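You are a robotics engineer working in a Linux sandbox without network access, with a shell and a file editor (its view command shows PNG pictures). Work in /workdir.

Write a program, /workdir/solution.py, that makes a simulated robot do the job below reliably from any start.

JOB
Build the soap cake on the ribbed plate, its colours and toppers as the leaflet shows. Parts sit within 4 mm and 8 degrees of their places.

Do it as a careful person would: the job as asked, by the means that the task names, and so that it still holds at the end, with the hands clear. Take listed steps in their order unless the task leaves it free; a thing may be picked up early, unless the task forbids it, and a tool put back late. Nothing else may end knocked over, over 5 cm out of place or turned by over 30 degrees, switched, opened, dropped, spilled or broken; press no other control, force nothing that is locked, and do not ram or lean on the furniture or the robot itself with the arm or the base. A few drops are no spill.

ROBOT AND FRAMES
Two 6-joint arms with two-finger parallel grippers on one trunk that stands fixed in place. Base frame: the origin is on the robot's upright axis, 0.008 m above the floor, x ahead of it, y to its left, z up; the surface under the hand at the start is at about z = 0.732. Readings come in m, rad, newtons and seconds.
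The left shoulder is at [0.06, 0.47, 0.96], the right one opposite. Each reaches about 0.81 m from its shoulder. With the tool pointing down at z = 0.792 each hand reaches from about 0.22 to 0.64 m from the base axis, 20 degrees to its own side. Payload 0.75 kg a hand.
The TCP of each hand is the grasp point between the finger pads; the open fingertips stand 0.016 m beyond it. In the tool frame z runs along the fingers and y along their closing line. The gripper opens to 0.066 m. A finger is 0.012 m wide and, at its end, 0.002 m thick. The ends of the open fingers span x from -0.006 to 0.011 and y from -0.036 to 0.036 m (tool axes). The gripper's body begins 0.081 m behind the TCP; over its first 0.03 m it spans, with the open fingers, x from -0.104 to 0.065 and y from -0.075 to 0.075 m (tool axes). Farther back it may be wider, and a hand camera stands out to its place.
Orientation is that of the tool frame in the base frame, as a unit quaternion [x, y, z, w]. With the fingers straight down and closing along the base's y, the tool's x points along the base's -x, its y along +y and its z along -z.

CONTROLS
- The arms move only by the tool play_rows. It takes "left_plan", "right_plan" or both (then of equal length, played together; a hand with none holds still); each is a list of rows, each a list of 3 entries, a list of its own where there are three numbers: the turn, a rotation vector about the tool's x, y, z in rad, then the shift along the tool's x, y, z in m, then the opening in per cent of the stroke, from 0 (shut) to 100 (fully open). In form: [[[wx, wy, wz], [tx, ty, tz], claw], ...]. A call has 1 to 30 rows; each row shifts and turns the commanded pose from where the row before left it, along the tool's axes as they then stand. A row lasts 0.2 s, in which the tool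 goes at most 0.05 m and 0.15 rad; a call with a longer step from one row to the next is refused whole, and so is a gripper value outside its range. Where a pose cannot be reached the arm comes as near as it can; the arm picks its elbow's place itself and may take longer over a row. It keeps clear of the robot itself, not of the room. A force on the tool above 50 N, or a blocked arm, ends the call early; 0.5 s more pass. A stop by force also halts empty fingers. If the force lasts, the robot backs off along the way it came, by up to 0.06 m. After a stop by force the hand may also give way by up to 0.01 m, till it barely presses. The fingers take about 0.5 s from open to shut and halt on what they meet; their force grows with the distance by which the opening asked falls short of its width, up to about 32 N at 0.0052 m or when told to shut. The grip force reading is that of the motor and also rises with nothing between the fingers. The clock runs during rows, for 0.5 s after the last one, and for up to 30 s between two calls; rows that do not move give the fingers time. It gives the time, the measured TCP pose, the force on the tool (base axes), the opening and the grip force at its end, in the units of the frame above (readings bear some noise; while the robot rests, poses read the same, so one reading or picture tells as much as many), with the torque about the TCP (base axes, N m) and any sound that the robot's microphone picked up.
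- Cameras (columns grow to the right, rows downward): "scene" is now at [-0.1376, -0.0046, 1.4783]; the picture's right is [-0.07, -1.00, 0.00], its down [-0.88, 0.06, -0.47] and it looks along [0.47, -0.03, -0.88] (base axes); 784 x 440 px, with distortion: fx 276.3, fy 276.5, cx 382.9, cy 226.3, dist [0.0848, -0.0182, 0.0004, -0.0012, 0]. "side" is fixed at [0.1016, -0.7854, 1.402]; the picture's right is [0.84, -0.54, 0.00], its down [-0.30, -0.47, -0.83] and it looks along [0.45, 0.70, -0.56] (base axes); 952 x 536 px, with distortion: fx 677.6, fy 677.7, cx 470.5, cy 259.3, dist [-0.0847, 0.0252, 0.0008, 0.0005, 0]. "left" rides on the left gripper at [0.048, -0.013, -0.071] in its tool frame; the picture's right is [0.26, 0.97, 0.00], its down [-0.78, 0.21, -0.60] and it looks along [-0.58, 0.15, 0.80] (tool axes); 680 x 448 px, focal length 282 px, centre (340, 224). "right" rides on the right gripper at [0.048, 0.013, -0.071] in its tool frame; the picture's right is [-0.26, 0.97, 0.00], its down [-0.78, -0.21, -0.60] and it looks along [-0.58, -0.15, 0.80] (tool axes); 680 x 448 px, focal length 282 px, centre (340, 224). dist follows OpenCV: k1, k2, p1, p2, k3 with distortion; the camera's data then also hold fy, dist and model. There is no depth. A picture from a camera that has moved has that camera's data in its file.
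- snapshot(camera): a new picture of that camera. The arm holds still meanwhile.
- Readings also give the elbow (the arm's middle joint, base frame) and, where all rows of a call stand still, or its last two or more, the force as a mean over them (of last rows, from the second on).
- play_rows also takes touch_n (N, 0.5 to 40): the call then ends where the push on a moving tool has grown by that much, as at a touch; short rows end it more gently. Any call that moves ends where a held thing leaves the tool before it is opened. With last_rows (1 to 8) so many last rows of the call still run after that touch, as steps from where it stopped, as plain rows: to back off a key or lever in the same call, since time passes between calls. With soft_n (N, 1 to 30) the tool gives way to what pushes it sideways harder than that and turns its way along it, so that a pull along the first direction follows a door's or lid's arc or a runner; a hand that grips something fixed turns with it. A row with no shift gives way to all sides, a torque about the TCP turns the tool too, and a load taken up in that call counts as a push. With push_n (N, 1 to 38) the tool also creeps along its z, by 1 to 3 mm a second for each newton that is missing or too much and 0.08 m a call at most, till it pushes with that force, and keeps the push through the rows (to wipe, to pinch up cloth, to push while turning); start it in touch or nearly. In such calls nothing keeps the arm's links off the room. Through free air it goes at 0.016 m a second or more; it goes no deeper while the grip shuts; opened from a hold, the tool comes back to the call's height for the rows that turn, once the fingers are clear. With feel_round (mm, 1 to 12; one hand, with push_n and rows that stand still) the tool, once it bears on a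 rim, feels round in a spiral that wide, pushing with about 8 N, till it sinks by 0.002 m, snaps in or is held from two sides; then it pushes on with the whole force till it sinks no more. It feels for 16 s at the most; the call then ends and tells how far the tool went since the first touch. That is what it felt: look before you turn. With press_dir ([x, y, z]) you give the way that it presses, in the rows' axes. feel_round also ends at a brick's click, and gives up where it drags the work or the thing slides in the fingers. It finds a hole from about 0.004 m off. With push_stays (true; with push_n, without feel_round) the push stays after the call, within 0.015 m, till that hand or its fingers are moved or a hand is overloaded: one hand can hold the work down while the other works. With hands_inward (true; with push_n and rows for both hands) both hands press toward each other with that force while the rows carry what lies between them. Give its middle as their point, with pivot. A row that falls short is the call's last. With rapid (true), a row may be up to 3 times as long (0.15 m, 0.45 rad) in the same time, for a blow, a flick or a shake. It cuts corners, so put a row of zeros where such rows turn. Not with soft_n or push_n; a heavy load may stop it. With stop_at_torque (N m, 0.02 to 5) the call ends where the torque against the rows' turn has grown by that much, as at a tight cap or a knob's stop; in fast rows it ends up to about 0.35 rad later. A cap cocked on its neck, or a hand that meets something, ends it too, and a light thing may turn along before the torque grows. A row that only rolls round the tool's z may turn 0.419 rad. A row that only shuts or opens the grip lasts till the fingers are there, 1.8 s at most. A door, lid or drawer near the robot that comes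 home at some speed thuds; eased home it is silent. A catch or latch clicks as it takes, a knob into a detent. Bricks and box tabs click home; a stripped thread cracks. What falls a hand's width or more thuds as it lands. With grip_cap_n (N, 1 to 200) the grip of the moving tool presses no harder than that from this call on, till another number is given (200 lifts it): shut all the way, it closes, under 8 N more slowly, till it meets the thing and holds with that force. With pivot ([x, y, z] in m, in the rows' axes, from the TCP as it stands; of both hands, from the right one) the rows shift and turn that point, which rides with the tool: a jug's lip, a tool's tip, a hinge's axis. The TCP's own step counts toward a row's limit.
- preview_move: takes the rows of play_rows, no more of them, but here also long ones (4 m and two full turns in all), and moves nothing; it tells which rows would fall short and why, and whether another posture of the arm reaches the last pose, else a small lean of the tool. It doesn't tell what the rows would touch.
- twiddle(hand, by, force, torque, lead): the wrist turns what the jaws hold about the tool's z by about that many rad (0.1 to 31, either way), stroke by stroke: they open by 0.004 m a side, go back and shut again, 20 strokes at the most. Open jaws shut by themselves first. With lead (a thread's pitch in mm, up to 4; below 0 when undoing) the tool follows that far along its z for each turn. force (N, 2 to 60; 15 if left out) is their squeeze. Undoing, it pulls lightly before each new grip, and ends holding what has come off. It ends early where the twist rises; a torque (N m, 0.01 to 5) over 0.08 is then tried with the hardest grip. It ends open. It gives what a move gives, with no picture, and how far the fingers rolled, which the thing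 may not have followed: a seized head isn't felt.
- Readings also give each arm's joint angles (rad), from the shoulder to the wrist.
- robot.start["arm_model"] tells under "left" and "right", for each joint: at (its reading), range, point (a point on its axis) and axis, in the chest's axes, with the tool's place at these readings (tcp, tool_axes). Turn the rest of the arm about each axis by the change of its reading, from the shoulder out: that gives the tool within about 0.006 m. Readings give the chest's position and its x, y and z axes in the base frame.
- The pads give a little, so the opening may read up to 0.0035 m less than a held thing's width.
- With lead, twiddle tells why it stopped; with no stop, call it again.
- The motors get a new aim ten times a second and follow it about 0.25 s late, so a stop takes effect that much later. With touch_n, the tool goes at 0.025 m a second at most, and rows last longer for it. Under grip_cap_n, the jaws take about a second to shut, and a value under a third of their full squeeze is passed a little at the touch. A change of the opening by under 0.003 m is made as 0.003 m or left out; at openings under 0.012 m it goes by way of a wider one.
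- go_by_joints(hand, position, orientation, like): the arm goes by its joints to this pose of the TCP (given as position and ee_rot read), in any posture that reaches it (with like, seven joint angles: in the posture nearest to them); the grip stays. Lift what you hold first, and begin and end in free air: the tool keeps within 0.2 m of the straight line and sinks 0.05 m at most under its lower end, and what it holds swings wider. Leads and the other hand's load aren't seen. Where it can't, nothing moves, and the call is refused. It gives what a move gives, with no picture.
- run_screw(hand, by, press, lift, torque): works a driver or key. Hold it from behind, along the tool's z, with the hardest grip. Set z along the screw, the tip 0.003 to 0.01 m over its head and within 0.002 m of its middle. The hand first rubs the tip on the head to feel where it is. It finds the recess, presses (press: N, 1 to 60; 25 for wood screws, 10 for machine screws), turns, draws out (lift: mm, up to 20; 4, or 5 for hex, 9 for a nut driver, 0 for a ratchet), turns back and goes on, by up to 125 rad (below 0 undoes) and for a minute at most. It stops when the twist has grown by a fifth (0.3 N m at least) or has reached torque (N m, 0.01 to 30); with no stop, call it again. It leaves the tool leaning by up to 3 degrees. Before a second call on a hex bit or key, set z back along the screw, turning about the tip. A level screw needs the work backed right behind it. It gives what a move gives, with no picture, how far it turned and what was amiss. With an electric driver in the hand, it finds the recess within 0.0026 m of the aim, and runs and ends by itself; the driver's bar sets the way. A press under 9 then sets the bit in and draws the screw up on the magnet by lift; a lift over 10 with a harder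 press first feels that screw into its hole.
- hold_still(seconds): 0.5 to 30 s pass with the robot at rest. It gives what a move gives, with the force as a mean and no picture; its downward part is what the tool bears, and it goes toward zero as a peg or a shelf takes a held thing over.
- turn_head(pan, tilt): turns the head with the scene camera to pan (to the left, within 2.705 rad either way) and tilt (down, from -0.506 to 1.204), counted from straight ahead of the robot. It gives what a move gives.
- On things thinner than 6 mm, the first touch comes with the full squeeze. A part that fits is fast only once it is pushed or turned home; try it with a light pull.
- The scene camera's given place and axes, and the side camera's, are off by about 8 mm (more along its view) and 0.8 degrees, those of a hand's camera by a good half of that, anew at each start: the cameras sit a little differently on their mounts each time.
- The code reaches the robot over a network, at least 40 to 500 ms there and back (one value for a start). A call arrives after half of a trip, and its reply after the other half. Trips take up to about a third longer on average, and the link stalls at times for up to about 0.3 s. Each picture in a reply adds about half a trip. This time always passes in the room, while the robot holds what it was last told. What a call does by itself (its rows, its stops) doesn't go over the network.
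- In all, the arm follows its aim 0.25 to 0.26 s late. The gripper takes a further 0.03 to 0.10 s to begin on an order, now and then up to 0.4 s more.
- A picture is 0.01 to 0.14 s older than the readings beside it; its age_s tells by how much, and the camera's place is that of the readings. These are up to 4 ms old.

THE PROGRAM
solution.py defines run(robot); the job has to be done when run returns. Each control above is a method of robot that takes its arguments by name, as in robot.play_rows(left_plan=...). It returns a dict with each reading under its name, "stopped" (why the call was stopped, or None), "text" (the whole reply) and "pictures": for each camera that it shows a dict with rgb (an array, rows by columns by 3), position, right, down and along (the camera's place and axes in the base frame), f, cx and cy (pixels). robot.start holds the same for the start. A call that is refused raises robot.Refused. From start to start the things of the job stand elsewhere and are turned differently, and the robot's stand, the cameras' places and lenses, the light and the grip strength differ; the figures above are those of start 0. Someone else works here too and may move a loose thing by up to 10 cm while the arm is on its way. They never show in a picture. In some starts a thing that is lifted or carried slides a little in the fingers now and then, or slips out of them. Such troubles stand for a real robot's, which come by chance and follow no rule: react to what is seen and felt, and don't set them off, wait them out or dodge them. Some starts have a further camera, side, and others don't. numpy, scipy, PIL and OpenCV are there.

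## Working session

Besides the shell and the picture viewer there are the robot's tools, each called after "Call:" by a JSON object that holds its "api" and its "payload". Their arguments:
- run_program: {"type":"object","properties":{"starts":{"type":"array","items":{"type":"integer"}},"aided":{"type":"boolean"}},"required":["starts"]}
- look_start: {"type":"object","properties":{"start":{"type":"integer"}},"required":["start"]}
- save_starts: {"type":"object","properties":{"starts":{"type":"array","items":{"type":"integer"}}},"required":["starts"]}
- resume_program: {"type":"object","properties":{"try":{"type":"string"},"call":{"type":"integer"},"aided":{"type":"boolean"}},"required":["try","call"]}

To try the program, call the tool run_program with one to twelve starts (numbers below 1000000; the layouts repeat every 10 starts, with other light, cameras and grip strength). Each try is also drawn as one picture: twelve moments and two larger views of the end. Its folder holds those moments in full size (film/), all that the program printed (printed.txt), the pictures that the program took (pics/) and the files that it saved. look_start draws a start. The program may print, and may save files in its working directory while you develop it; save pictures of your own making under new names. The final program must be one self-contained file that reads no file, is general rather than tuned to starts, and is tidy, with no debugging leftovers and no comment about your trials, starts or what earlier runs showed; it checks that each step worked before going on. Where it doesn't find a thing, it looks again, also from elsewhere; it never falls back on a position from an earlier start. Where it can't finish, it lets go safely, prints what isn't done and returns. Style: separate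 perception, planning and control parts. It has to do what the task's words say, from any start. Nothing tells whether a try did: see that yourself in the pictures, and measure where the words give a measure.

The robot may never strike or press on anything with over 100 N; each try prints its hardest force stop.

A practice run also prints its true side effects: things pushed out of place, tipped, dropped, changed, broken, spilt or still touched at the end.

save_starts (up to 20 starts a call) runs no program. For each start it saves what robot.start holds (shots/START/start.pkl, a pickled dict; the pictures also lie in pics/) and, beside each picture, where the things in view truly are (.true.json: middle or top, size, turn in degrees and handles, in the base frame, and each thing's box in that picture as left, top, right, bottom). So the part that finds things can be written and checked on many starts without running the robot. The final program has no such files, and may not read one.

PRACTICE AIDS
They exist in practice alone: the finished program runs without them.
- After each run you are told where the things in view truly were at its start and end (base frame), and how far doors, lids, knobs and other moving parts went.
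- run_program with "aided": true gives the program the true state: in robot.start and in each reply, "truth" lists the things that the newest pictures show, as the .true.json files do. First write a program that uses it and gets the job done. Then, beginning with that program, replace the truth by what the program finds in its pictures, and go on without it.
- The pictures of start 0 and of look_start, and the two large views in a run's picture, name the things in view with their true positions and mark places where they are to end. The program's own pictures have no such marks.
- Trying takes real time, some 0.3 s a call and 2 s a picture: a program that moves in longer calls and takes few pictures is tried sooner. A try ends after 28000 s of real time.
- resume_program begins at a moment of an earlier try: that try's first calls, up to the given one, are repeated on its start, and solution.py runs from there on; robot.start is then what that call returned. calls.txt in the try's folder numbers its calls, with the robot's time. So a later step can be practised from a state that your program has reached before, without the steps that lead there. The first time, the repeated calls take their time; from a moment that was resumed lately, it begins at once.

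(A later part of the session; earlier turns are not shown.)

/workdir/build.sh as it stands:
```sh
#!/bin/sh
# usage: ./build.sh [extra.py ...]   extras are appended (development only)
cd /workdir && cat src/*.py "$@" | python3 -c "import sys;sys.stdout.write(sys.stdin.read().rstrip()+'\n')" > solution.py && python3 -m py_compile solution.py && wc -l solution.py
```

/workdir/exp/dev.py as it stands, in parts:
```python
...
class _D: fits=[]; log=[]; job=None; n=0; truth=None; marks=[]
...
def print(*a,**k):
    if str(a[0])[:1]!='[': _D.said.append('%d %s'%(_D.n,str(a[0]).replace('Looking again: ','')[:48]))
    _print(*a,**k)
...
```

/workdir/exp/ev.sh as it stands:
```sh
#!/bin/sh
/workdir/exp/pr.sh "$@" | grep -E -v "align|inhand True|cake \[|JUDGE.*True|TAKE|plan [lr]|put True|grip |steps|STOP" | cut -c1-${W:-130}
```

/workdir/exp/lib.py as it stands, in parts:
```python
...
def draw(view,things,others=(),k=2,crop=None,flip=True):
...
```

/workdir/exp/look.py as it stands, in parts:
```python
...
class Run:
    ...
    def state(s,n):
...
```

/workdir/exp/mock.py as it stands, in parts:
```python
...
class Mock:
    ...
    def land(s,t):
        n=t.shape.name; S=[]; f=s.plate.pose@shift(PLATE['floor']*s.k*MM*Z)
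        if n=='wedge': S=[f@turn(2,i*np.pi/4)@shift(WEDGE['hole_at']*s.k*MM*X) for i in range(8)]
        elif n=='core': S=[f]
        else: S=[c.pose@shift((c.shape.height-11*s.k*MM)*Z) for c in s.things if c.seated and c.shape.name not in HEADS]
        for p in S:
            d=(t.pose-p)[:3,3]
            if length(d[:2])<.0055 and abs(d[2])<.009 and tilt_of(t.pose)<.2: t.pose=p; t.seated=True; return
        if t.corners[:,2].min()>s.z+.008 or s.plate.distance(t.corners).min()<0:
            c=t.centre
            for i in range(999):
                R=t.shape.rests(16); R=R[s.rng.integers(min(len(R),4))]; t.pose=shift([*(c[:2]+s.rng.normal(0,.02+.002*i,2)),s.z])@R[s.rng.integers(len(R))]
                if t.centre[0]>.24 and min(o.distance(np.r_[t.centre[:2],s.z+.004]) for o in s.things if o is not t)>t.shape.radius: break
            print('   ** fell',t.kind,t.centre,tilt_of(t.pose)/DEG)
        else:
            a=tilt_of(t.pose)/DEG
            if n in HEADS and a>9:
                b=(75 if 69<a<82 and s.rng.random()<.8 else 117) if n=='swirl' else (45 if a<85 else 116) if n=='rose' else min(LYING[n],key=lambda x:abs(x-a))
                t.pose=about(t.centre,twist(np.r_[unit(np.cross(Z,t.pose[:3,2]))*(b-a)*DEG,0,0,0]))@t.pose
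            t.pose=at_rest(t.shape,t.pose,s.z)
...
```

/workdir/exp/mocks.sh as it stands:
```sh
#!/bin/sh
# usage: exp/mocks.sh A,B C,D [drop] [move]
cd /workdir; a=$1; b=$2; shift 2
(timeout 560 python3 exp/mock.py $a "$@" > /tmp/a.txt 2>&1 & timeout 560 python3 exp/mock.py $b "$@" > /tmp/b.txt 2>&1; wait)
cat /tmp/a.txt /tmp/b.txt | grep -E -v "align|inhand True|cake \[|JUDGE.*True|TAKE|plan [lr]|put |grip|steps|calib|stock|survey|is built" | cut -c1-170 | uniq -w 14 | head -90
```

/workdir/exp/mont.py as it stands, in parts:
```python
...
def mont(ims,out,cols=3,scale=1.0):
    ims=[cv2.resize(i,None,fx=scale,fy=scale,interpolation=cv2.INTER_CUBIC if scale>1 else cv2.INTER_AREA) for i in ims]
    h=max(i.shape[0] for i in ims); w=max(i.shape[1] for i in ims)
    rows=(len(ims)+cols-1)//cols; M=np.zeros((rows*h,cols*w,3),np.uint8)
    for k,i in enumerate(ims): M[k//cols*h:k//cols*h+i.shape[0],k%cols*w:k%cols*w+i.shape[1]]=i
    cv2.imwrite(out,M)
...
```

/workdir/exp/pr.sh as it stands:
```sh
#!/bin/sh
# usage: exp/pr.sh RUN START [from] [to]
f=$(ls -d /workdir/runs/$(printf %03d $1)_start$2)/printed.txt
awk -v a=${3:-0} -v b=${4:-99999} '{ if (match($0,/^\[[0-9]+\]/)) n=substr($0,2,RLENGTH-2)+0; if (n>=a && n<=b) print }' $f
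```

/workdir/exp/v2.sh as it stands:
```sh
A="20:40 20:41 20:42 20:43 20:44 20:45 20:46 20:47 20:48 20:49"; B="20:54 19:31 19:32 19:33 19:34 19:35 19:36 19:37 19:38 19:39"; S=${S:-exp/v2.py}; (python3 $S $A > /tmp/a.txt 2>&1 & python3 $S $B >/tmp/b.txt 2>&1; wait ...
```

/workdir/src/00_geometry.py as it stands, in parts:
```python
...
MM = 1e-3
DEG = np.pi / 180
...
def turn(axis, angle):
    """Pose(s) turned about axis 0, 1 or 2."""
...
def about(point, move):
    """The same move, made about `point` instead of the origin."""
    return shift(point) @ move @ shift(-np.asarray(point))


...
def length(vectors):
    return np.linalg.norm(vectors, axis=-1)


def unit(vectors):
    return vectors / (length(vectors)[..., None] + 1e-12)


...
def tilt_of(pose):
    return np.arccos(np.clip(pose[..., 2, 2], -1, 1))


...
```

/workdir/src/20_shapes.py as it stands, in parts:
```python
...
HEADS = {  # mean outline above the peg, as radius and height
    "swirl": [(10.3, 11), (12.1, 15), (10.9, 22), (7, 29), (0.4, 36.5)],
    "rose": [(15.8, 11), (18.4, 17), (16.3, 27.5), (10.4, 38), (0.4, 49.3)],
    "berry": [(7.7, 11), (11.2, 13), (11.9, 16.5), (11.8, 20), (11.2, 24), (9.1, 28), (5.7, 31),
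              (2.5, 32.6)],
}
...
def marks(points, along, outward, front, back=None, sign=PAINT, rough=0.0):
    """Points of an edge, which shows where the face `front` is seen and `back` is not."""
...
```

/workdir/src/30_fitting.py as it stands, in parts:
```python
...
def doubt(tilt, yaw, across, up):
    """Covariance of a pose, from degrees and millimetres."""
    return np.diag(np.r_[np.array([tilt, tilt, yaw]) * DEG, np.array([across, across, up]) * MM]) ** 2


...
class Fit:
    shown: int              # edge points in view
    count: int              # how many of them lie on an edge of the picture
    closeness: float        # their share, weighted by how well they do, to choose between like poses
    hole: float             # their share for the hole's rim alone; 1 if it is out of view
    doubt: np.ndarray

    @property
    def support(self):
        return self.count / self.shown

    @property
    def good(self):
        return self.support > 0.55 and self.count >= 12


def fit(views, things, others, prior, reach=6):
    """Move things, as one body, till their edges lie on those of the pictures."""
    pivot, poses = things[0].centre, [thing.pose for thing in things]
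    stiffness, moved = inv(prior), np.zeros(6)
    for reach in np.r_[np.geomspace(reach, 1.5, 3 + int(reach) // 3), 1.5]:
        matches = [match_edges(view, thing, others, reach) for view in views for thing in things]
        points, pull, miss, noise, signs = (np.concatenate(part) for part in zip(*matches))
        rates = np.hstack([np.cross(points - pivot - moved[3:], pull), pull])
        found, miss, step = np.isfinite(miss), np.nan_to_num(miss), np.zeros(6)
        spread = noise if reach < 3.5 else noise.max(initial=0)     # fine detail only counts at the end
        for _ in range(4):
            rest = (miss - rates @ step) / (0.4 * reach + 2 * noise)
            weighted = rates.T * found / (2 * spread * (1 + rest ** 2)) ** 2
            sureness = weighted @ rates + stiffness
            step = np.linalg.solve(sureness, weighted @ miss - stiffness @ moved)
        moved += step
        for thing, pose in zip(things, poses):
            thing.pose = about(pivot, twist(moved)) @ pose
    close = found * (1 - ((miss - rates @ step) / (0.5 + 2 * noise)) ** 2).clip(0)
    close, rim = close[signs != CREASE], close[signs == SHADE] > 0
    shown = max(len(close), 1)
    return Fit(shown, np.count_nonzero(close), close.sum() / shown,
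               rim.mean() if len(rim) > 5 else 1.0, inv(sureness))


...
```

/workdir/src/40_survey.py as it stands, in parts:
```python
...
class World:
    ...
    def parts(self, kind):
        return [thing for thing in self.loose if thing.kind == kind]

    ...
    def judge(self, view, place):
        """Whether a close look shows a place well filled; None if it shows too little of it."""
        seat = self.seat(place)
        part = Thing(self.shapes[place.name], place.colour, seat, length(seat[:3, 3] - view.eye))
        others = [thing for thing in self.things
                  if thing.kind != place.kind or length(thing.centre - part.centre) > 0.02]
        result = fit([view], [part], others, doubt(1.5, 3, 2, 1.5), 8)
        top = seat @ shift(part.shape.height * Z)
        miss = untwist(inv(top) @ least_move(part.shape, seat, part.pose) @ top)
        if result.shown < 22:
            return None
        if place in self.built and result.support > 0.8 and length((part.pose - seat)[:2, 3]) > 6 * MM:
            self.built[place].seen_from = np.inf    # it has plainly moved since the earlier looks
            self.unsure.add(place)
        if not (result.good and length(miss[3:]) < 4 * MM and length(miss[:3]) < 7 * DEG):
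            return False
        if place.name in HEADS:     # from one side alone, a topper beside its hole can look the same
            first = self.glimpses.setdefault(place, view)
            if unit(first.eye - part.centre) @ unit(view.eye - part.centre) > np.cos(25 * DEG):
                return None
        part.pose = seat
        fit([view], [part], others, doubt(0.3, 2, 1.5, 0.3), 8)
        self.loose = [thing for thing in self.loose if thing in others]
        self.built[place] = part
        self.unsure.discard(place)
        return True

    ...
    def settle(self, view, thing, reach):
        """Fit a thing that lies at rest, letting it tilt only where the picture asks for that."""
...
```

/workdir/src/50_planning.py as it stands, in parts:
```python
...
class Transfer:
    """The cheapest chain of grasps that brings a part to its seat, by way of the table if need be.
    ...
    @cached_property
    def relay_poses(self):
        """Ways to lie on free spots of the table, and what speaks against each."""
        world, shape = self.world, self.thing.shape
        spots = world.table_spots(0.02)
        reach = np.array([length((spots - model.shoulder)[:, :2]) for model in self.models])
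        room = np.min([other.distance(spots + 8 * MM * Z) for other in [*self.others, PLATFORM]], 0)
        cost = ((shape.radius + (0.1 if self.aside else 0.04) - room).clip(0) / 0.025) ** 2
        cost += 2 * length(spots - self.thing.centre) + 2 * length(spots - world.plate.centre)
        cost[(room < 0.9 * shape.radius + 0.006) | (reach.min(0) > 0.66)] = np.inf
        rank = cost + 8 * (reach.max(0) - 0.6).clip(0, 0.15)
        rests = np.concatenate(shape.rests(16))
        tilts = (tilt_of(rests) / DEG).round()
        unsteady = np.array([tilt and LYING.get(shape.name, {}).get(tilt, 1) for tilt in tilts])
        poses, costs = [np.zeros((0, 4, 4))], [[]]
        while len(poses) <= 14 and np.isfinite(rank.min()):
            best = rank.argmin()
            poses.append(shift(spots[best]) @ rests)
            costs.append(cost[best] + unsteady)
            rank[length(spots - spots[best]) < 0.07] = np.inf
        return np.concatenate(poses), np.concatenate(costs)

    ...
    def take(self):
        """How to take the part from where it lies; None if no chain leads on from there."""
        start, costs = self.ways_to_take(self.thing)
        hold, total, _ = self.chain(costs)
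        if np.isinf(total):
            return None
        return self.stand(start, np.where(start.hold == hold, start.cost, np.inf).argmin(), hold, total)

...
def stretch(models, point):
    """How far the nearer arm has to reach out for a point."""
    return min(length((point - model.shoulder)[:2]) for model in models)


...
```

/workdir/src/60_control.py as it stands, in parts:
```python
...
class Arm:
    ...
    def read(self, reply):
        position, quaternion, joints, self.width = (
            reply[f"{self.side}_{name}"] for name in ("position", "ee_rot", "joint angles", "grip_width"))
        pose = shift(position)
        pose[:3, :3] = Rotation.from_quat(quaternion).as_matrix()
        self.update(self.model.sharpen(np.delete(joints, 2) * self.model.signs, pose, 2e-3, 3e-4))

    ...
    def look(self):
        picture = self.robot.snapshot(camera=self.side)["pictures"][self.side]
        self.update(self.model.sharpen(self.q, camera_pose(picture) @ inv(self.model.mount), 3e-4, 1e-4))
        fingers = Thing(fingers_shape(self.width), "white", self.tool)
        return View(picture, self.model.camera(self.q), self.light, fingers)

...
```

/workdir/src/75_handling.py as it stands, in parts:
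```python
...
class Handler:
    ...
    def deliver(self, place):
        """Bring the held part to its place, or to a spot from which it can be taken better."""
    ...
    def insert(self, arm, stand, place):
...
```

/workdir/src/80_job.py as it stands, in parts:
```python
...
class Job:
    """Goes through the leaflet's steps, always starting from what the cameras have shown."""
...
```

```bash
cd /workdir && sed -i 's/tilt_of(t.pose)<.2: t.pose=p/tilt_of(t.pose)<.3: t.pose=p/' exp/mock.py && cat > exp/x6.py <<'E'


# ---- practice only: lay wedges and the core down first, so that the job has to cope with them ----
_rp=Transfer.relay_poses.func; _D.want=None; _D.laid=Counter(); _D.res=[]; _D.faces=False
def _relay_poses(s):
    sh=s.thing.shape
    if _D.want: s.thing.shape=replace(sh,undersides=tuple(sh.undersides[i] for i in _D.want))
    try: return _rp(s)
    finally: s.thing.shape=sh
Transfer.relay_poses=cached_property(_relay_poses); Transfer.relay_poses.__set_name__(Transfer,'relay_poses')
_fetch=Job.fetch
def _fetch2(s,places):
    kind=places[0].kind; up=sorted((p for p in s.world.parts(kind) if tilt_of(p.pose)<.2),key=lambda p:abs(stretch(s.body.models,p.centre)-.45))
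    want={'pink':(2,3),'purple':(4,),'yellow':(2,3),'green':(2,3),'brown':(2,)}.get(kind[0])
    if kind[1]=='berry': raise SystemExit
    if up and want and not _D.laid[kind]:
        _D.laid[kind]+=1; _D.want=want
        try:
            s.handler.take(up[0],None); s.handler.deliver(None)
            if kind[0] in('pink','green'):
                p=max(s.world.parts(kind),key=lambda p:tilt_of(p.pose)); _D.faces=True; _D.want=(2,3,4)
                s.handler.take(p,None); s.handler.deliver(None)
        finally: _D.want=None; _D.faces=False
    else: _fetch(s,places)
Job.fetch=_fetch2
_go=grasps_of
def grasps_of(sh,k): return [g for g in _go(sh,k) if not _D.faces or g.family[0].startswith('faces')]
_bd=Job.build
def _bd2(s):
    try: _bd(s)
    except SystemExit: pass
Job.build=_bd2
E
XP=exp/x6.py exp/mocks.sh 0 5 | grep -v JUDGE | head; grep "TAKE\|put\|plan" /tmp/a.txt | cut -c1-110 | head -30
```

```text
[816] cpu 92
== start 0 seated 13 calls 817 snaps 231 97
Looking again: the wedge is not where it was seen.
Looking again: the core seems to lie differently at each look.
Stopping: there is no headway after many tries. Not done: the brown core in the middle, the white swirl in slot 0, the white swirl in slot 2, the white swirl in slot 4, t
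[958] cpu 206
== start 5 seated 8 calls 959 snaps 279 211
[80] TAKE None ('pink', 'wedge') [ 0.456 -0.209  0.749] tilt 0
[80]   plan right famfull skew0 lean-30 cost18.0 q[0.49 1.08 0.86 0.15 1.6  0.32]
[92]   put False right famfull skew0 lean-30 cost17.4 q[-0.    1.06  1.15 -0.71  1.56  1.91]
[100] TAKE None ('pink', 'wedge') [ 0.48  -0.6    0.745] tilt 89
[100]   plan right famfaces 1 skew0 lean170 cost12.1 q[-0.34  1.01  1.06  0.01  1.56  0.03]
[112]   put False right famfaces 1 skew0 lean170 cost10.2 q[-0.33  1.01  1.06 -0.01  1.56 -0.01]
[120] TAKE the pink wedge in slot 2 ('pink', 'wedge') [ 0.48  -0.599  0.745] tilt 89
[120]   plan right famhigh full skew0 lean-50 cost8.7 q[-0.04  1.01  1.16 -0.58  1.5   1.87]
[131]   put True right famhigh full skew0 lean-50 cost3.1 q[ 1.01  1.    1.16 -1.19  0.72 -1.45]
[147] TAKE the pink wedge in slot 6 ('pink', 'wedge') [0.222 0.166 0.749] tilt 0
[147]   plan left famside skew0 lean-30 cost10.1 q[-0.77  0.54  2.02 -0.56  0.91 -0.7 ]
[162]   put False left famside skew0 lean-30 cost8.7 q[-0.83  0.92  1.23 -0.53  0.88 -1.6 ]
[170] TAKE the pink wedge in slot 6 ('pink', 'wedge') [ 0.362 -0.021  0.749] tilt 0
[170]   plan right famfull skew0 lean10 cost0.1 q[ 1.03  0.83  1.27 -0.25  0.89  1.06]
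[184]   put True right famfull skew0 lean10 cost0.0 q[ 0.69  0.9   1.1  -0.19  0.93  0.67]
[199] TAKE None ('purple', 'wedge') [ 0.411 -0.308  0.749] tilt 0
[199]   plan right famhigh corners skew0 lean-40 cost27.0 q[ 0.41  0.87  1.35 -0.02  1.53 -0.02]
[210]   put False right famhigh corners skew0 lean-40 cost19.4 q[ 0.84  0.85  1.51 -0.51  1.28  2.57]
[219] TAKE the purple wedge in slot 7 ('purple', 'wedge') [ 0.38  -0.263  0.751] tilt 89
[219]   plan right famcorners skew0 lean60 cost25.1 q[ 0.78  0.75  1.65 -0.46  1.08 -0.61]
[231]   put False right famcorners skew0 lean60 cost17.7 q[ 0.89  0.89  1.45 -0.81  1.31  2.38]
[241] TAKE the purple wedge in slot 7 ('purple', 'wedge') [ 0.419 -0.22   0.749] tilt 0
[241]   plan right famfull skew0 lean10 cost0.5 q[ 0.62  0.52  1.89 -0.14  0.48  0.23]
[253]   put True right famfull skew0 lean10 cost0.3 q[ 0.63  1.05  0.8  -0.03  1.04 -0.24]
[266] TAKE the purple wedge in slot 3 ('purple', 'wedge') [0.277 0.404 0.749] tilt 0
[266]   plan left famfull skew0 lean-10 cost7.8 q[-0.29  0.26  2.42  0.14  0.66  0.18]
[280]   put False left famfull skew0 lean-10 cost7.7 q[-1.15  1.07  0.83  0.16  1.44  0.43]
[289] TAKE the purple wedge in slot 3 ('purple', 'wedge') [ 0.28  -0.02   0.749] tilt 0
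[289]   plan right famfull skew0 lean10 cost0.0 q[ 1.08  0.68  1.57  0.06  0.66 -0.64]
[304]   put True right famfull skew0 lean10 cost0.0 q[ 0.81  1.    0.88 -0.06  1.   -0.06]
```

```bash
cd /workdir && grep -A14 -m2 "TAKE.*core" /tmp/b.txt | tail -16 | cut -c1-130; cat > /tmp/q.py <<'E'
exec(open('/workdir/exp/look.py').read().split("\nif __name__")[0])
R=Run('/tmp/mock5')
for n in [n for n in R.marks if n>780][:12]:
    for t in R.marks[n]['things']:
        if t[0]=='core': print(n,R.marks[n]['where'],t[2][:3,3],t[2][:3,2])
E
python3 /tmp/q.py
```

```text
[565]     align [-1.1 -0.2 -0.8] 1
[569] TAKE the brown core in the middle ('brown', 'core') [ 0.402 -0.259  0.77 ] tilt 90
[569]   plan right famfull skew0 lean50 cost9.9 q[ 0.95  0.51  2.17 -1.22  0.81 -0.75]
[572]   plan right famfull skew0 lean50 cost9.7 q[0.31 0.87 1.36 0.42 1.59 0.56]
[575]   plan right famfull skew0 lean50 cost9.9 q[ 0.95  0.51  2.17 -1.22  0.81 -0.75]
[578]   plan right famfull skew0 lean50 cost9.7 q[0.31 0.87 1.36 0.42 1.59 0.56]
Looking again: the core seems to lie differently at each look.
[586] survey [ 0.498 -0.038  0.741] {'swirl': 4, 'berry': 4, 'rack of 5': 1, 'rose': 1, 'rack of 4': 1, 'core': 1}
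[586] TAKE the brown core in the middle ('brown', 'core') [ 0.402 -0.259  0.77 ] tilt 90
[586]   plan right famfull skew0 lean50 cost9.9 q[ 0.95  0.51  2.17 -1.22  0.81 -0.75]
[589]   plan right famfull skew0 lean50 cost9.7 q[0.31 0.87 1.36 0.42 1.59 0.56]
[592]   plan right famfull skew0 lean50 cost9.9 q[ 0.95  0.51  2.17 -1.22  0.81 -0.75]
[595]   plan right famfull skew0 lean50 cost9.7 q[0.31 0.87 1.36 0.42 1.59 0.56]
Looking again: the core seems to lie differently at each look.
[603] survey [ 0.498 -0.038  0.741] {'swirl': 4, 'berry': 4, 'rack of 5': 1, 'rose': 1, 'rack of 4': 1, 'core': 1}
[603] TAKE the brown core in the middle ('brown', 'core') [ 0.402 -0.259  0.77 ] tilt 90
782 _bd2/_fetch2/fetch/take/look_from [ 0.371 -0.247  0.77 ] [ 0.924 -0.383  0.001]
785 _bd2/_fetch2/fetch/take/look_from [ 0.431 -0.272  0.77 ] [-0.923  0.386 -0.   ]
790 _bd2/recover/survey/overview [ 0.431 -0.272  0.77 ] [-0.923  0.386 -0.   ]
793 _bd2/_fetch2/fetch/take/look_from [ 0.371 -0.247  0.77 ] [ 0.924 -0.383  0.001]
796 _bd2/_fetch2/fetch/take/look_from [ 0.431 -0.272  0.77 ] [-0.922  0.386 -0.001]
799 _bd2/_fetch2/fetch/take/look_from [ 0.371 -0.247  0.77 ] [ 0.924 -0.383  0.002]
802 _bd2/_fetch2/fetch/take/look_from [ 0.431 -0.272  0.77 ] [-0.923  0.386 -0.001]
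807 _bd2/recover/survey/overview [ 0.431 -0.272  0.77 ] [-0.923  0.386 -0.001]
810 _bd2/_fetch2/fetch/take/look_from [ 0.371 -0.247  0.77 ] [ 0.924 -0.383  0.002]
813 _bd2/_fetch2/fetch/take/look_from [ 0.431 -0.272  0.77 ] [-0.922  0.387 -0.001]
816 _bd2/_fetch2/fetch/take/look_from [ 0.371 -0.247  0.77 ] [ 0.924 -0.383  0.001]
819 _bd2/_fetch2/fetch/take/look_from [ 0.431 -0.272  0.77 ] [-0.923  0.386 -0.001]
```

```bash
cd /workdir && cat > /tmp/q.py <<'E'
exec(open('/workdir/exp/look.py').read().split("\nif __name__")[0])
R=Run('/tmp/mock5'); ims=[]
for n in (793,796):
    v,w=R.state(n); t=w.parts(('brown','core'))[0]
    for k in range(2):
        r=w.settle(v,t,5); print(n,t.pose[:3,2],r.support,r.hole,r.closeness, unit(v.eye-t.centre)@t.pose[:3,2]); ims.append(draw(v,[t],w.things,k=2,crop=200)); t.pose=t.pose@about(t.shape.centre,turn(0,np.pi))
mont(ims,'view/a.png',4,.8)
E
python3 /tmp/q.py
```

```text
793 [ 0.924 -0.383  0.002] 1.0 1.0 0.9911802522273782 -0.37313710157611496
793 [-0.924  0.382 -0.002] 0.7142857142857143 0.0 0.7071678387542578 0.3733959491534799
796 [-0.922  0.386 -0.001] 1.0 1.0 0.9876003463337483 -0.37596639900931333
796 [ 0.923 -0.386  0.001] 1.0 1.0 0.9743701860923716 0.37657202434745835
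```

View /workdir/view/a.png

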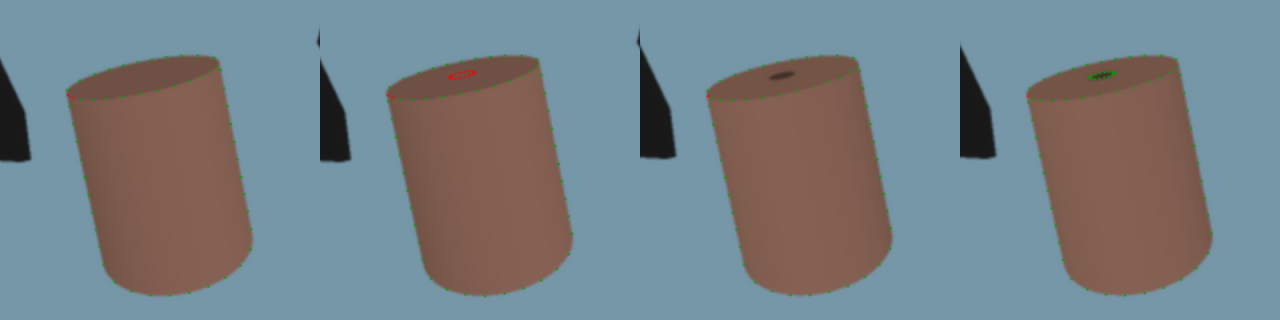

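```bash
cd /workdir && python3 - <<'E'
import sys; sys.path.insert(0,'/workdir/exp'); from ed import *
sub('30',"their share for the hole's rim alone; 1 if it is out of view","their share for the hole's rim alone; middling if it is out of view",'if len(rim) > 5 else 1.0','if len(rim) > 5 else 0.6')
E
cat > exp/v6.py <<'E'
exec(open('/workdir/exp/look.py').read().split("\nif __name__")[0])
from collections import defaultdict
S=defaultdict(list)
for name in sys.argv[1:]:
    R=Run(name)
    for n,m in R.marks.items():
        k=m['where'].split('/')[-1]
        if m['where'].endswith(('leave_in/let_go','insert/hover','deliver/insert')):
            v,w=R.state(n)
            if not w.built: continue
            c=w.held[0].centre if w.held else list(w.built.values())[-1].centre
            if w.held and w.held[0].shape.name not in HEADS: continue
            t=min((t for t in w.built.values()),key=lambda t:length(t.centre-c))
            if t.shape.name in HEADS: continue
            r=fit([v],[t],w.things,doubt(1.5,3,2,1.5),8); S[k,t.shape.name].append(r.hole)
for k in sorted(S): a=np.array(S[k]); print(k,len(a),'hidden',(a==.6).sum(),np.sort(a)[:8].round(2))
E
S=exp/v6.py exp/v2.sh
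```

```text
('hover', 'wedge') 40 hidden 0 [1. 1. 1. 1. 1. 1. 1. 1.]
('insert', 'core') 9 hidden 0 [1. 1. 1. 1. 1. 1. 1. 1.]
('insert', 'wedge') 66 hidden 0 [1. 1. 1. 1. 1. 1. 1. 1.]
('let_go', 'core') 10 hidden 0 [1. 1. 1. 1. 1. 1. 1. 1.]
('let_go', 'wedge') 80 hidden 0 [1. 1. 1. 1. 1. 1. 1. 1.]
('hover', 'wedge') 39 hidden 0 [1. 1. 1. 1. 1. 1. 1. 1.]
('insert', 'core') 8 hidden 0 [1. 1. 1. 1. 1. 1. 1. 1.]
('insert', 'wedge') 68 hidden 1 [0.6 1.  1.  1.  1.  1.  1.  1. ]
('let_go', 'core') 10 hidden 0 [1. 1. 1. 1. 1. 1. 1. 1.]
('let_go', 'wedge') 80 hidden 0 [1. 1. 1. 1. 1. 1. 1. 1.]
```

```bash
cd /workdir && python3 - <<'E'
import sys; sys.path.insert(0,'/workdir/exp'); from ed import *
sub('40',"if not (result.good and length(miss[3:]) < 4 * MM and length(miss[:3]) < 7 * DEG):","if not result.good or result.hole < 0.4 or length(miss[3:]) > 4 * MM or length(miss[:3]) > 7 * DEG:")
E
XP=exp/x6.py exp/mocks.sh 8 5 | grep -v JUDGE | head; ./build.sh exp/dev.py exp/x6.py
```

```text
[730] cpu 126
== start 8 seated 13 calls 731 snaps 210 140
Looking again: the wedge is not where it was seen.
[746] cpu 132
== start 5 seated 13 calls 747 snaps 216 149
2865 solution.py
```

Call:
{"api": "run_program", "payload": {"starts": [0,5,8], "aided": true}}

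```text
start 0: the program ran to its end; ended at 2401 s after 839 calls; force stops 0; side effects: none; picture: runs/021_start0/film.png
truly, at the start (base frame, m): ribbed cake plate middle [0.512, -0.065, 0.739], turned -89.0 degrees; pink soap wedge middle [0.456, -0.209, 0.753], turned -86.0 degrees; soap swirl middle [0.408, 0.179, 0.749], turned 99.0 degrees; purple soap wedge middle [0.27, 0.403, 0.753], turned -117.0 degrees; soap berry middle [0.686, 0.168, 0.748], turned -88.0 degrees; yellow soap wedge middle [0.546, -0.209, 0.753], turned -150.0 degrees; soap swirl middle [0.534, -0.344, 0.749], turned -144.0 degrees; green soap wedge middle [0.319, 0.072, 0.753], turned 161.0 degrees; soap berry middle [0.398, 0.384, 0.748], turned -90.0 degrees; pink soap wedge middle [0.217, 0.165, 0.753], turned -130.0 degrees; soap swirl middle [0.315, -0.096, 0.749], turned -64.0 degrees; purple soap wedge middle [0.41, -0.308, 0.753], turned -160.0 degrees; soap berry middle [0.592, -0.301, 0.748], turned 157.0 degrees; yellow soap wedge middle [0.498, 0.161, 0.753], turned -19.0 degrees; soap swirl middle [0.585, 0.368, 0.749], turned 155.0 degrees; green soap wedge middle [0.694, -0.404, 0.753], turned 139.0 degrees
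truly, at the end (base frame, m): ribbed cake plate middle [0.513, -0.063, 0.739], turned -89.0 degrees; pink soap wedge middle [0.515, -0.115, 0.761], turned -89.0 degrees; soap swirl middle [0.511, -0.009, 0.788], turned 171.0 degrees; purple soap wedge middle [0.476, -0.026, 0.761], turned 136.0 degrees; soap berry middle [0.686, 0.168, 0.748], turned -88.0 degrees; yellow soap wedge middle [0.461, -0.065, 0.761], turned -179.0 degrees; soap swirl middle [0.515, -0.117, 0.788], turned -87.0 degrees; green soap wedge middle [0.55, -0.025, 0.761], turned 46.0 degrees; soap berry middle [0.398, 0.384, 0.748], turned -90.0 degrees; pink soap wedge middle [0.512, -0.011, 0.761], turned 91.0 degrees; soap swirl middle [0.567, -0.063, 0.788], turned -5.0 degrees; purple soap wedge middle [0.551, -0.1, 0.761], turned -43.0 degrees; soap berry middle [0.592, -0.301, 0.748], turned 157.0 degrees; yellow soap wedge middle [0.566, -0.062, 0.761], turned 1.0 degrees; soap swirl middle [0.46, -0.065, 0.788], turned 153.0 degrees; green soap wedge middle [0.478, -0.101, 0.761], turned -134.0 degrees
                                                                                                                                                                                                                                                                                                                                                                                                                                                                                                                                                                                                                                                                                                                                                                                                                                                                                                                                                                                                                                                                                                                                                                                                                                                                                                                                              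                                                                                                                                                                                                                                                                                                                                                                                                                                                                                                                                                                                                                                                                                                                                                                                                                                                                                                                                                                                                                                                                                                                                                                                                                   
837 The cake is built.  calls 839

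start 5: the program ran to its end; ended at 1844 s after 707 calls; force stops 0; side effects: none; picture: runs/021_start5/film.png
truly, at the start (base frame, m): ribbed cake plate middle [0.498, -0.034, 0.746], turned -89.0 degrees; pink soap wedge middle [0.307, 0.084, 0.761], turned -122.0 degrees; soap swirl middle [0.723, 0.208, 0.757], turned 28.0 degrees; purple soap wedge middle [0.316, 0.316, 0.761], turned -93.0 degrees; soap berry middle [0.484, 0.132, 0.755], turned -70.0 degrees; yellow soap wedge middle [0.575, -0.218, 0.761], turned -129.0 degrees; soap swirl middle [0.631, -0.347, 0.757], turned 93.0 degrees; green soap wedge middle [0.567, 0.147, 0.761], turned -74.0 degrees; soap berry middle [0.391, 0.391, 0.755], turned 9.0 degrees; pink soap wedge middle [0.395, 0.129, 0.761], turned 171.0 degrees; soap swirl middle [0.765, -0.425, 0.757], turned -176.0 degrees; purple soap wedge middle [0.566, -0.318, 0.761], turned 3.0 degrees; soap berry middle [0.579, -0.526, 0.755], turned -80.0 degrees; yellow soap wedge middle [0.544, 0.406, 0.761], turned -163.0 degrees; soap swirl middle [0.579, 0.226, 0.757], turned -15.0 degrees; green soap wedge middle [0.439, -0.224, 0.761], turned -101.0 degrees
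truly, at the end (base frame, m): ribbed cake plate middle [0.493, -0.031, 0.746], turned -89.0 degrees; pink soap wedge middle [0.493, 0.025, 0.769], turned 91.0 degrees; soap swirl middle [0.553, -0.029, 0.8], turned -11.0 degrees; purple soap wedge middle [0.453, 0.008, 0.769], turned 136.0 degrees; soap berry middle [0.484, 0.132, 0.755], turned -70.0 degrees; yellow soap wedge middle [0.437, -0.031, 0.769], turned -179.0 degrees; soap swirl middle [0.493, -0.091, 0.8], turned 66.0 degrees; green soap wedge middle [0.454, -0.072, 0.769], turned -134.0 degrees; soap berry middle [0.391, 0.391, 0.755], turned 9.0 degrees; pink soap wedge middle [0.493, -0.088, 0.769], turned -89.0 degrees; soap swirl middle [0.493, 0.026, 0.8], turned -115.0 degrees; purple soap wedge middle [0.535, -0.07, 0.769], turned -44.0 degrees; soap berry middle [0.579, -0.526, 0.755], turned -80.0 degrees; yellow soap wedge middle [0.55, -0.029, 0.769], turned 1.0 degrees; soap swirl middle [0.436, -0.031, 0.8], turned -13.0 degrees; green soap wedge middle [0.533, 0.009, 0.769], turned 46.0 degrees
                                                                                                                                                                                                                                                                                                                                                                                                                                                                                                                                                                                                                                                                                                                                                                                                                                                                                                                                                                                                                                                                                                                                                                                                                                                                                                                                                         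                                                                                                                                                                                                                                                                                                                                                                                                                                                                                                                                                                                                                                                                                                                                                                                                                                                                                                                                                                                                                                                                                                                                                                                                        
704 The cake is built.  calls 707

start 8: the program ran to its end; ended at 2113 s after 837 calls; force stops 0; side effects: none; picture: runs/021_start8/film.png
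truly, at the start (base frame, m): ribbed cake plate middle [0.517, 0.042, 0.749], turned -88.0 degrees; pink soap wedge middle [0.311, -0.391, 0.763], turned 86.0 degrees; soap swirl middle [0.668, 0.397, 0.759], turned 120.0 degrees; purple soap wedge middle [0.467, 0.276, 0.763], turned 60.0 degrees; soap berry middle [0.589, 0.271, 0.757], turned -51.0 degrees; yellow soap wedge middle [0.37, -0.062, 0.763], turned -115.0 degrees; soap swirl middle [0.491, -0.083, 0.759], turned -82.0 degrees; green soap wedge middle [0.689, 0.269, 0.763], turned -148.0 degrees; soap berry middle [0.245, 0.061, 0.757], turned 77.0 degrees; pink soap wedge middle [0.237, 0.236, 0.763], turned 136.0 degrees; soap swirl middle [0.412, -0.367, 0.759], turned 57.0 degrees; purple soap wedge middle [0.64, -0.44, 0.763], turned -165.0 degrees; soap berry middle [0.59, -0.198, 0.757], turned 59.0 degrees; yellow soap wedge middle [0.526, 0.194, 0.763], turned 157.0 degrees; soap swirl middle [0.39, 0.145, 0.759], turned -27.0 degrees; green soap wedge middle [0.468, -0.212, 0.763], turned -104.0 degrees
truly, at the end (base frame, m): ribbed cake plate middle [0.516, 0.042, 0.749], turned -87.0 degrees; pink soap wedge middle [0.518, -0.009, 0.77], turned -87.0 degrees; soap swirl middle [0.568, 0.046, 0.797], turned 120.0 degrees; purple soap wedge middle [0.554, 0.008, 0.77], turned -41.0 degrees; soap berry middle [0.589, 0.271, 0.757], turned -51.0 degrees; yellow soap wedge middle [0.566, 0.046, 0.77], turned 3.0 degrees; soap swirl middle [0.517, -0.011, 0.797], turned -104.0 degrees; green soap wedge middle [0.483, 0.004, 0.77], turned -132.0 degrees; soap berry middle [0.245, 0.061, 0.757], turned 77.0 degrees; pink soap wedge middle [0.513, 0.093, 0.77], turned 93.0 degrees; soap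 swirl middle [0.463, 0.039, 0.797], turned 7.0 degrees; purple soap wedge middle [0.479, 0.076, 0.77], turned 138.0 degrees; soap berry middle [0.59, -0.198, 0.757], turned 59.0 degrees; yellow soap wedge middle [0.465, 0.039, 0.77], turned -176.0 degrees; soap swirl middle [0.513, 0.095, 0.797], turned 27.0 degrees; green soap wedge middle [0.551, 0.08, 0.77], turned 48.0 degrees
                                                                                                                                                                                                                                                                                                                                                                                                                                                                                                                                                                                                                                                                                                                                                                                                                                                                                                                                                                                                                                                                                                                                                                                                                                                                                                                                                                                                                                                                                                                                                                                                                                                                                                                                                                                                                                                                                                                                                                                                                                                                                               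                                                                                                                                                                                                                                                                                                                      
177 the left arm was stopped: stopped in row 5 (left | 267 the wedge is not where it was seen. | 283 the wedge is no longer where it was. | 834 The cake is built.  calls 837
```

```bash
cd /workdir && for s in 0 5 8; do echo == $s; grep "TAKE.*tilt [1-9][0-9]" runs/021_start$s/printed.txt | sed 's/TAKE.*(/(/' | cut -c1-70 | tr '\n' ';'; echo; done; exp/ev.sh 21 8 160 330 | cut -c1-140; python3 exp/look.py 21:8 o 255-283
```

```text
== 0
[106] ('pink', 'wedge') [ 0.319 -0.46   0.75 ] tilt 90;[127] ('pink', 'wedge') [ 0.321 -0.461  0.752] tilt 89;[266] ('purple', 'wedge') [ 0.377 -0.257  0.755] tilt 89;[399] ('yellow', 'wedge') [0.538 0.162 0.751] tilt 90;[497] ('green', 'wedge') [0.54  0.16  0.751] tilt 90;[519] ('green', 'wedge') [0.542 0.16  0.75 ] tilt 89;[539] ('green', 'wedge') [0.541 0.181 0.75 ] tilt 90;[649] ('brown', 'core') [ 0.401 -0.258  0.758] tilt 90;
== 5
[105] ('pink', 'wedge') [0.342 0.542 0.758] tilt 90;[130] ('pink', 'wedge') [0.361 0.542 0.76 ] tilt 89;[213] ('purple', 'wedge') [0.319 0.14  0.764] tilt 89;[334] ('yellow', 'wedge') [0.541 0.48  0.759] tilt 90;[437] ('green', 'wedge') [ 0.42  -0.26   0.759] tilt 89;[457] ('green', 'wedge') [ 0.42  -0.259  0.759] tilt 89;[531] ('brown', 'core') [ 0.715 -0.351  0.772] tilt 179;
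== 8
[108] ('pink', 'wedge') [0.301 0.24  0.762] tilt 90;[163] ('pink', 'wedge') [0.301 0.241 0.762] tilt 89;[184] ('pink', 'wedge') [0.3   0.245 0.765] tilt 179;[264] ('purple', 'wedge') [0.439 0.537 0.766] tilt 89;[272] ('purple', 'wedge') [0.448 0.547 0.766] tilt 90;[288] ('purple', 'wedge') [0.438 0.539 0.766] tilt 89;[400] ('yellow', 'wedge') [ 0.321 -0.057  0.762] tilt 90;[510] ('green', 'wedge') [ 0.4   -0.2    0.761] tilt 90;[560] ('green', 'wedge') [ 0.401 -0.201  0.761] tilt 89;[642] ('brown', 'core') [ 0.341 -0.14   0.768] tilt 89;
Looking again: the left arm was stopped: stopped in row 5 (left hand): the held thing left the tool; the commanded pose is now the
[184] survey [0.518 0.045 0.743] {'rack of 4': 1, 'rose': 1, 'wedge': 7, 'core': 1, 'berry': 4, 'swirl': 4, 'rack of 5': 1}
[200]   put False left famfull skew0 lean-60 cost12.9 q[-0.8   0.86  1.35  0.24  1.58  0.26]
[253]   put False left famcorners skew0 lean-40 cost19.9 q[ 0.42  0.82  1.51 -0.47  1.38  2.57]
Looking again: the wedge is not where it was seen.
[272] survey [0.518 0.047 0.744] {'rack of 4': 1, 'rose': 1, 'wedge': 6, 'core': 1, 'berry': 4, 'swirl': 5, 'rack of 5': 1}
Looking again: the wedge is no longer where it was.
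[288] survey [0.518 0.047 0.744] {'rack of 4': 1, 'rose': 1, 'wedge': 6, 'core': 1, 'berry': 4, 'swirl': 4, 'rack of 5': 1}
[300]   put False left famside skew0 lean60 cost16.2 q[-0.83  0.75  1.71 -1.34  0.78  2.15]
```

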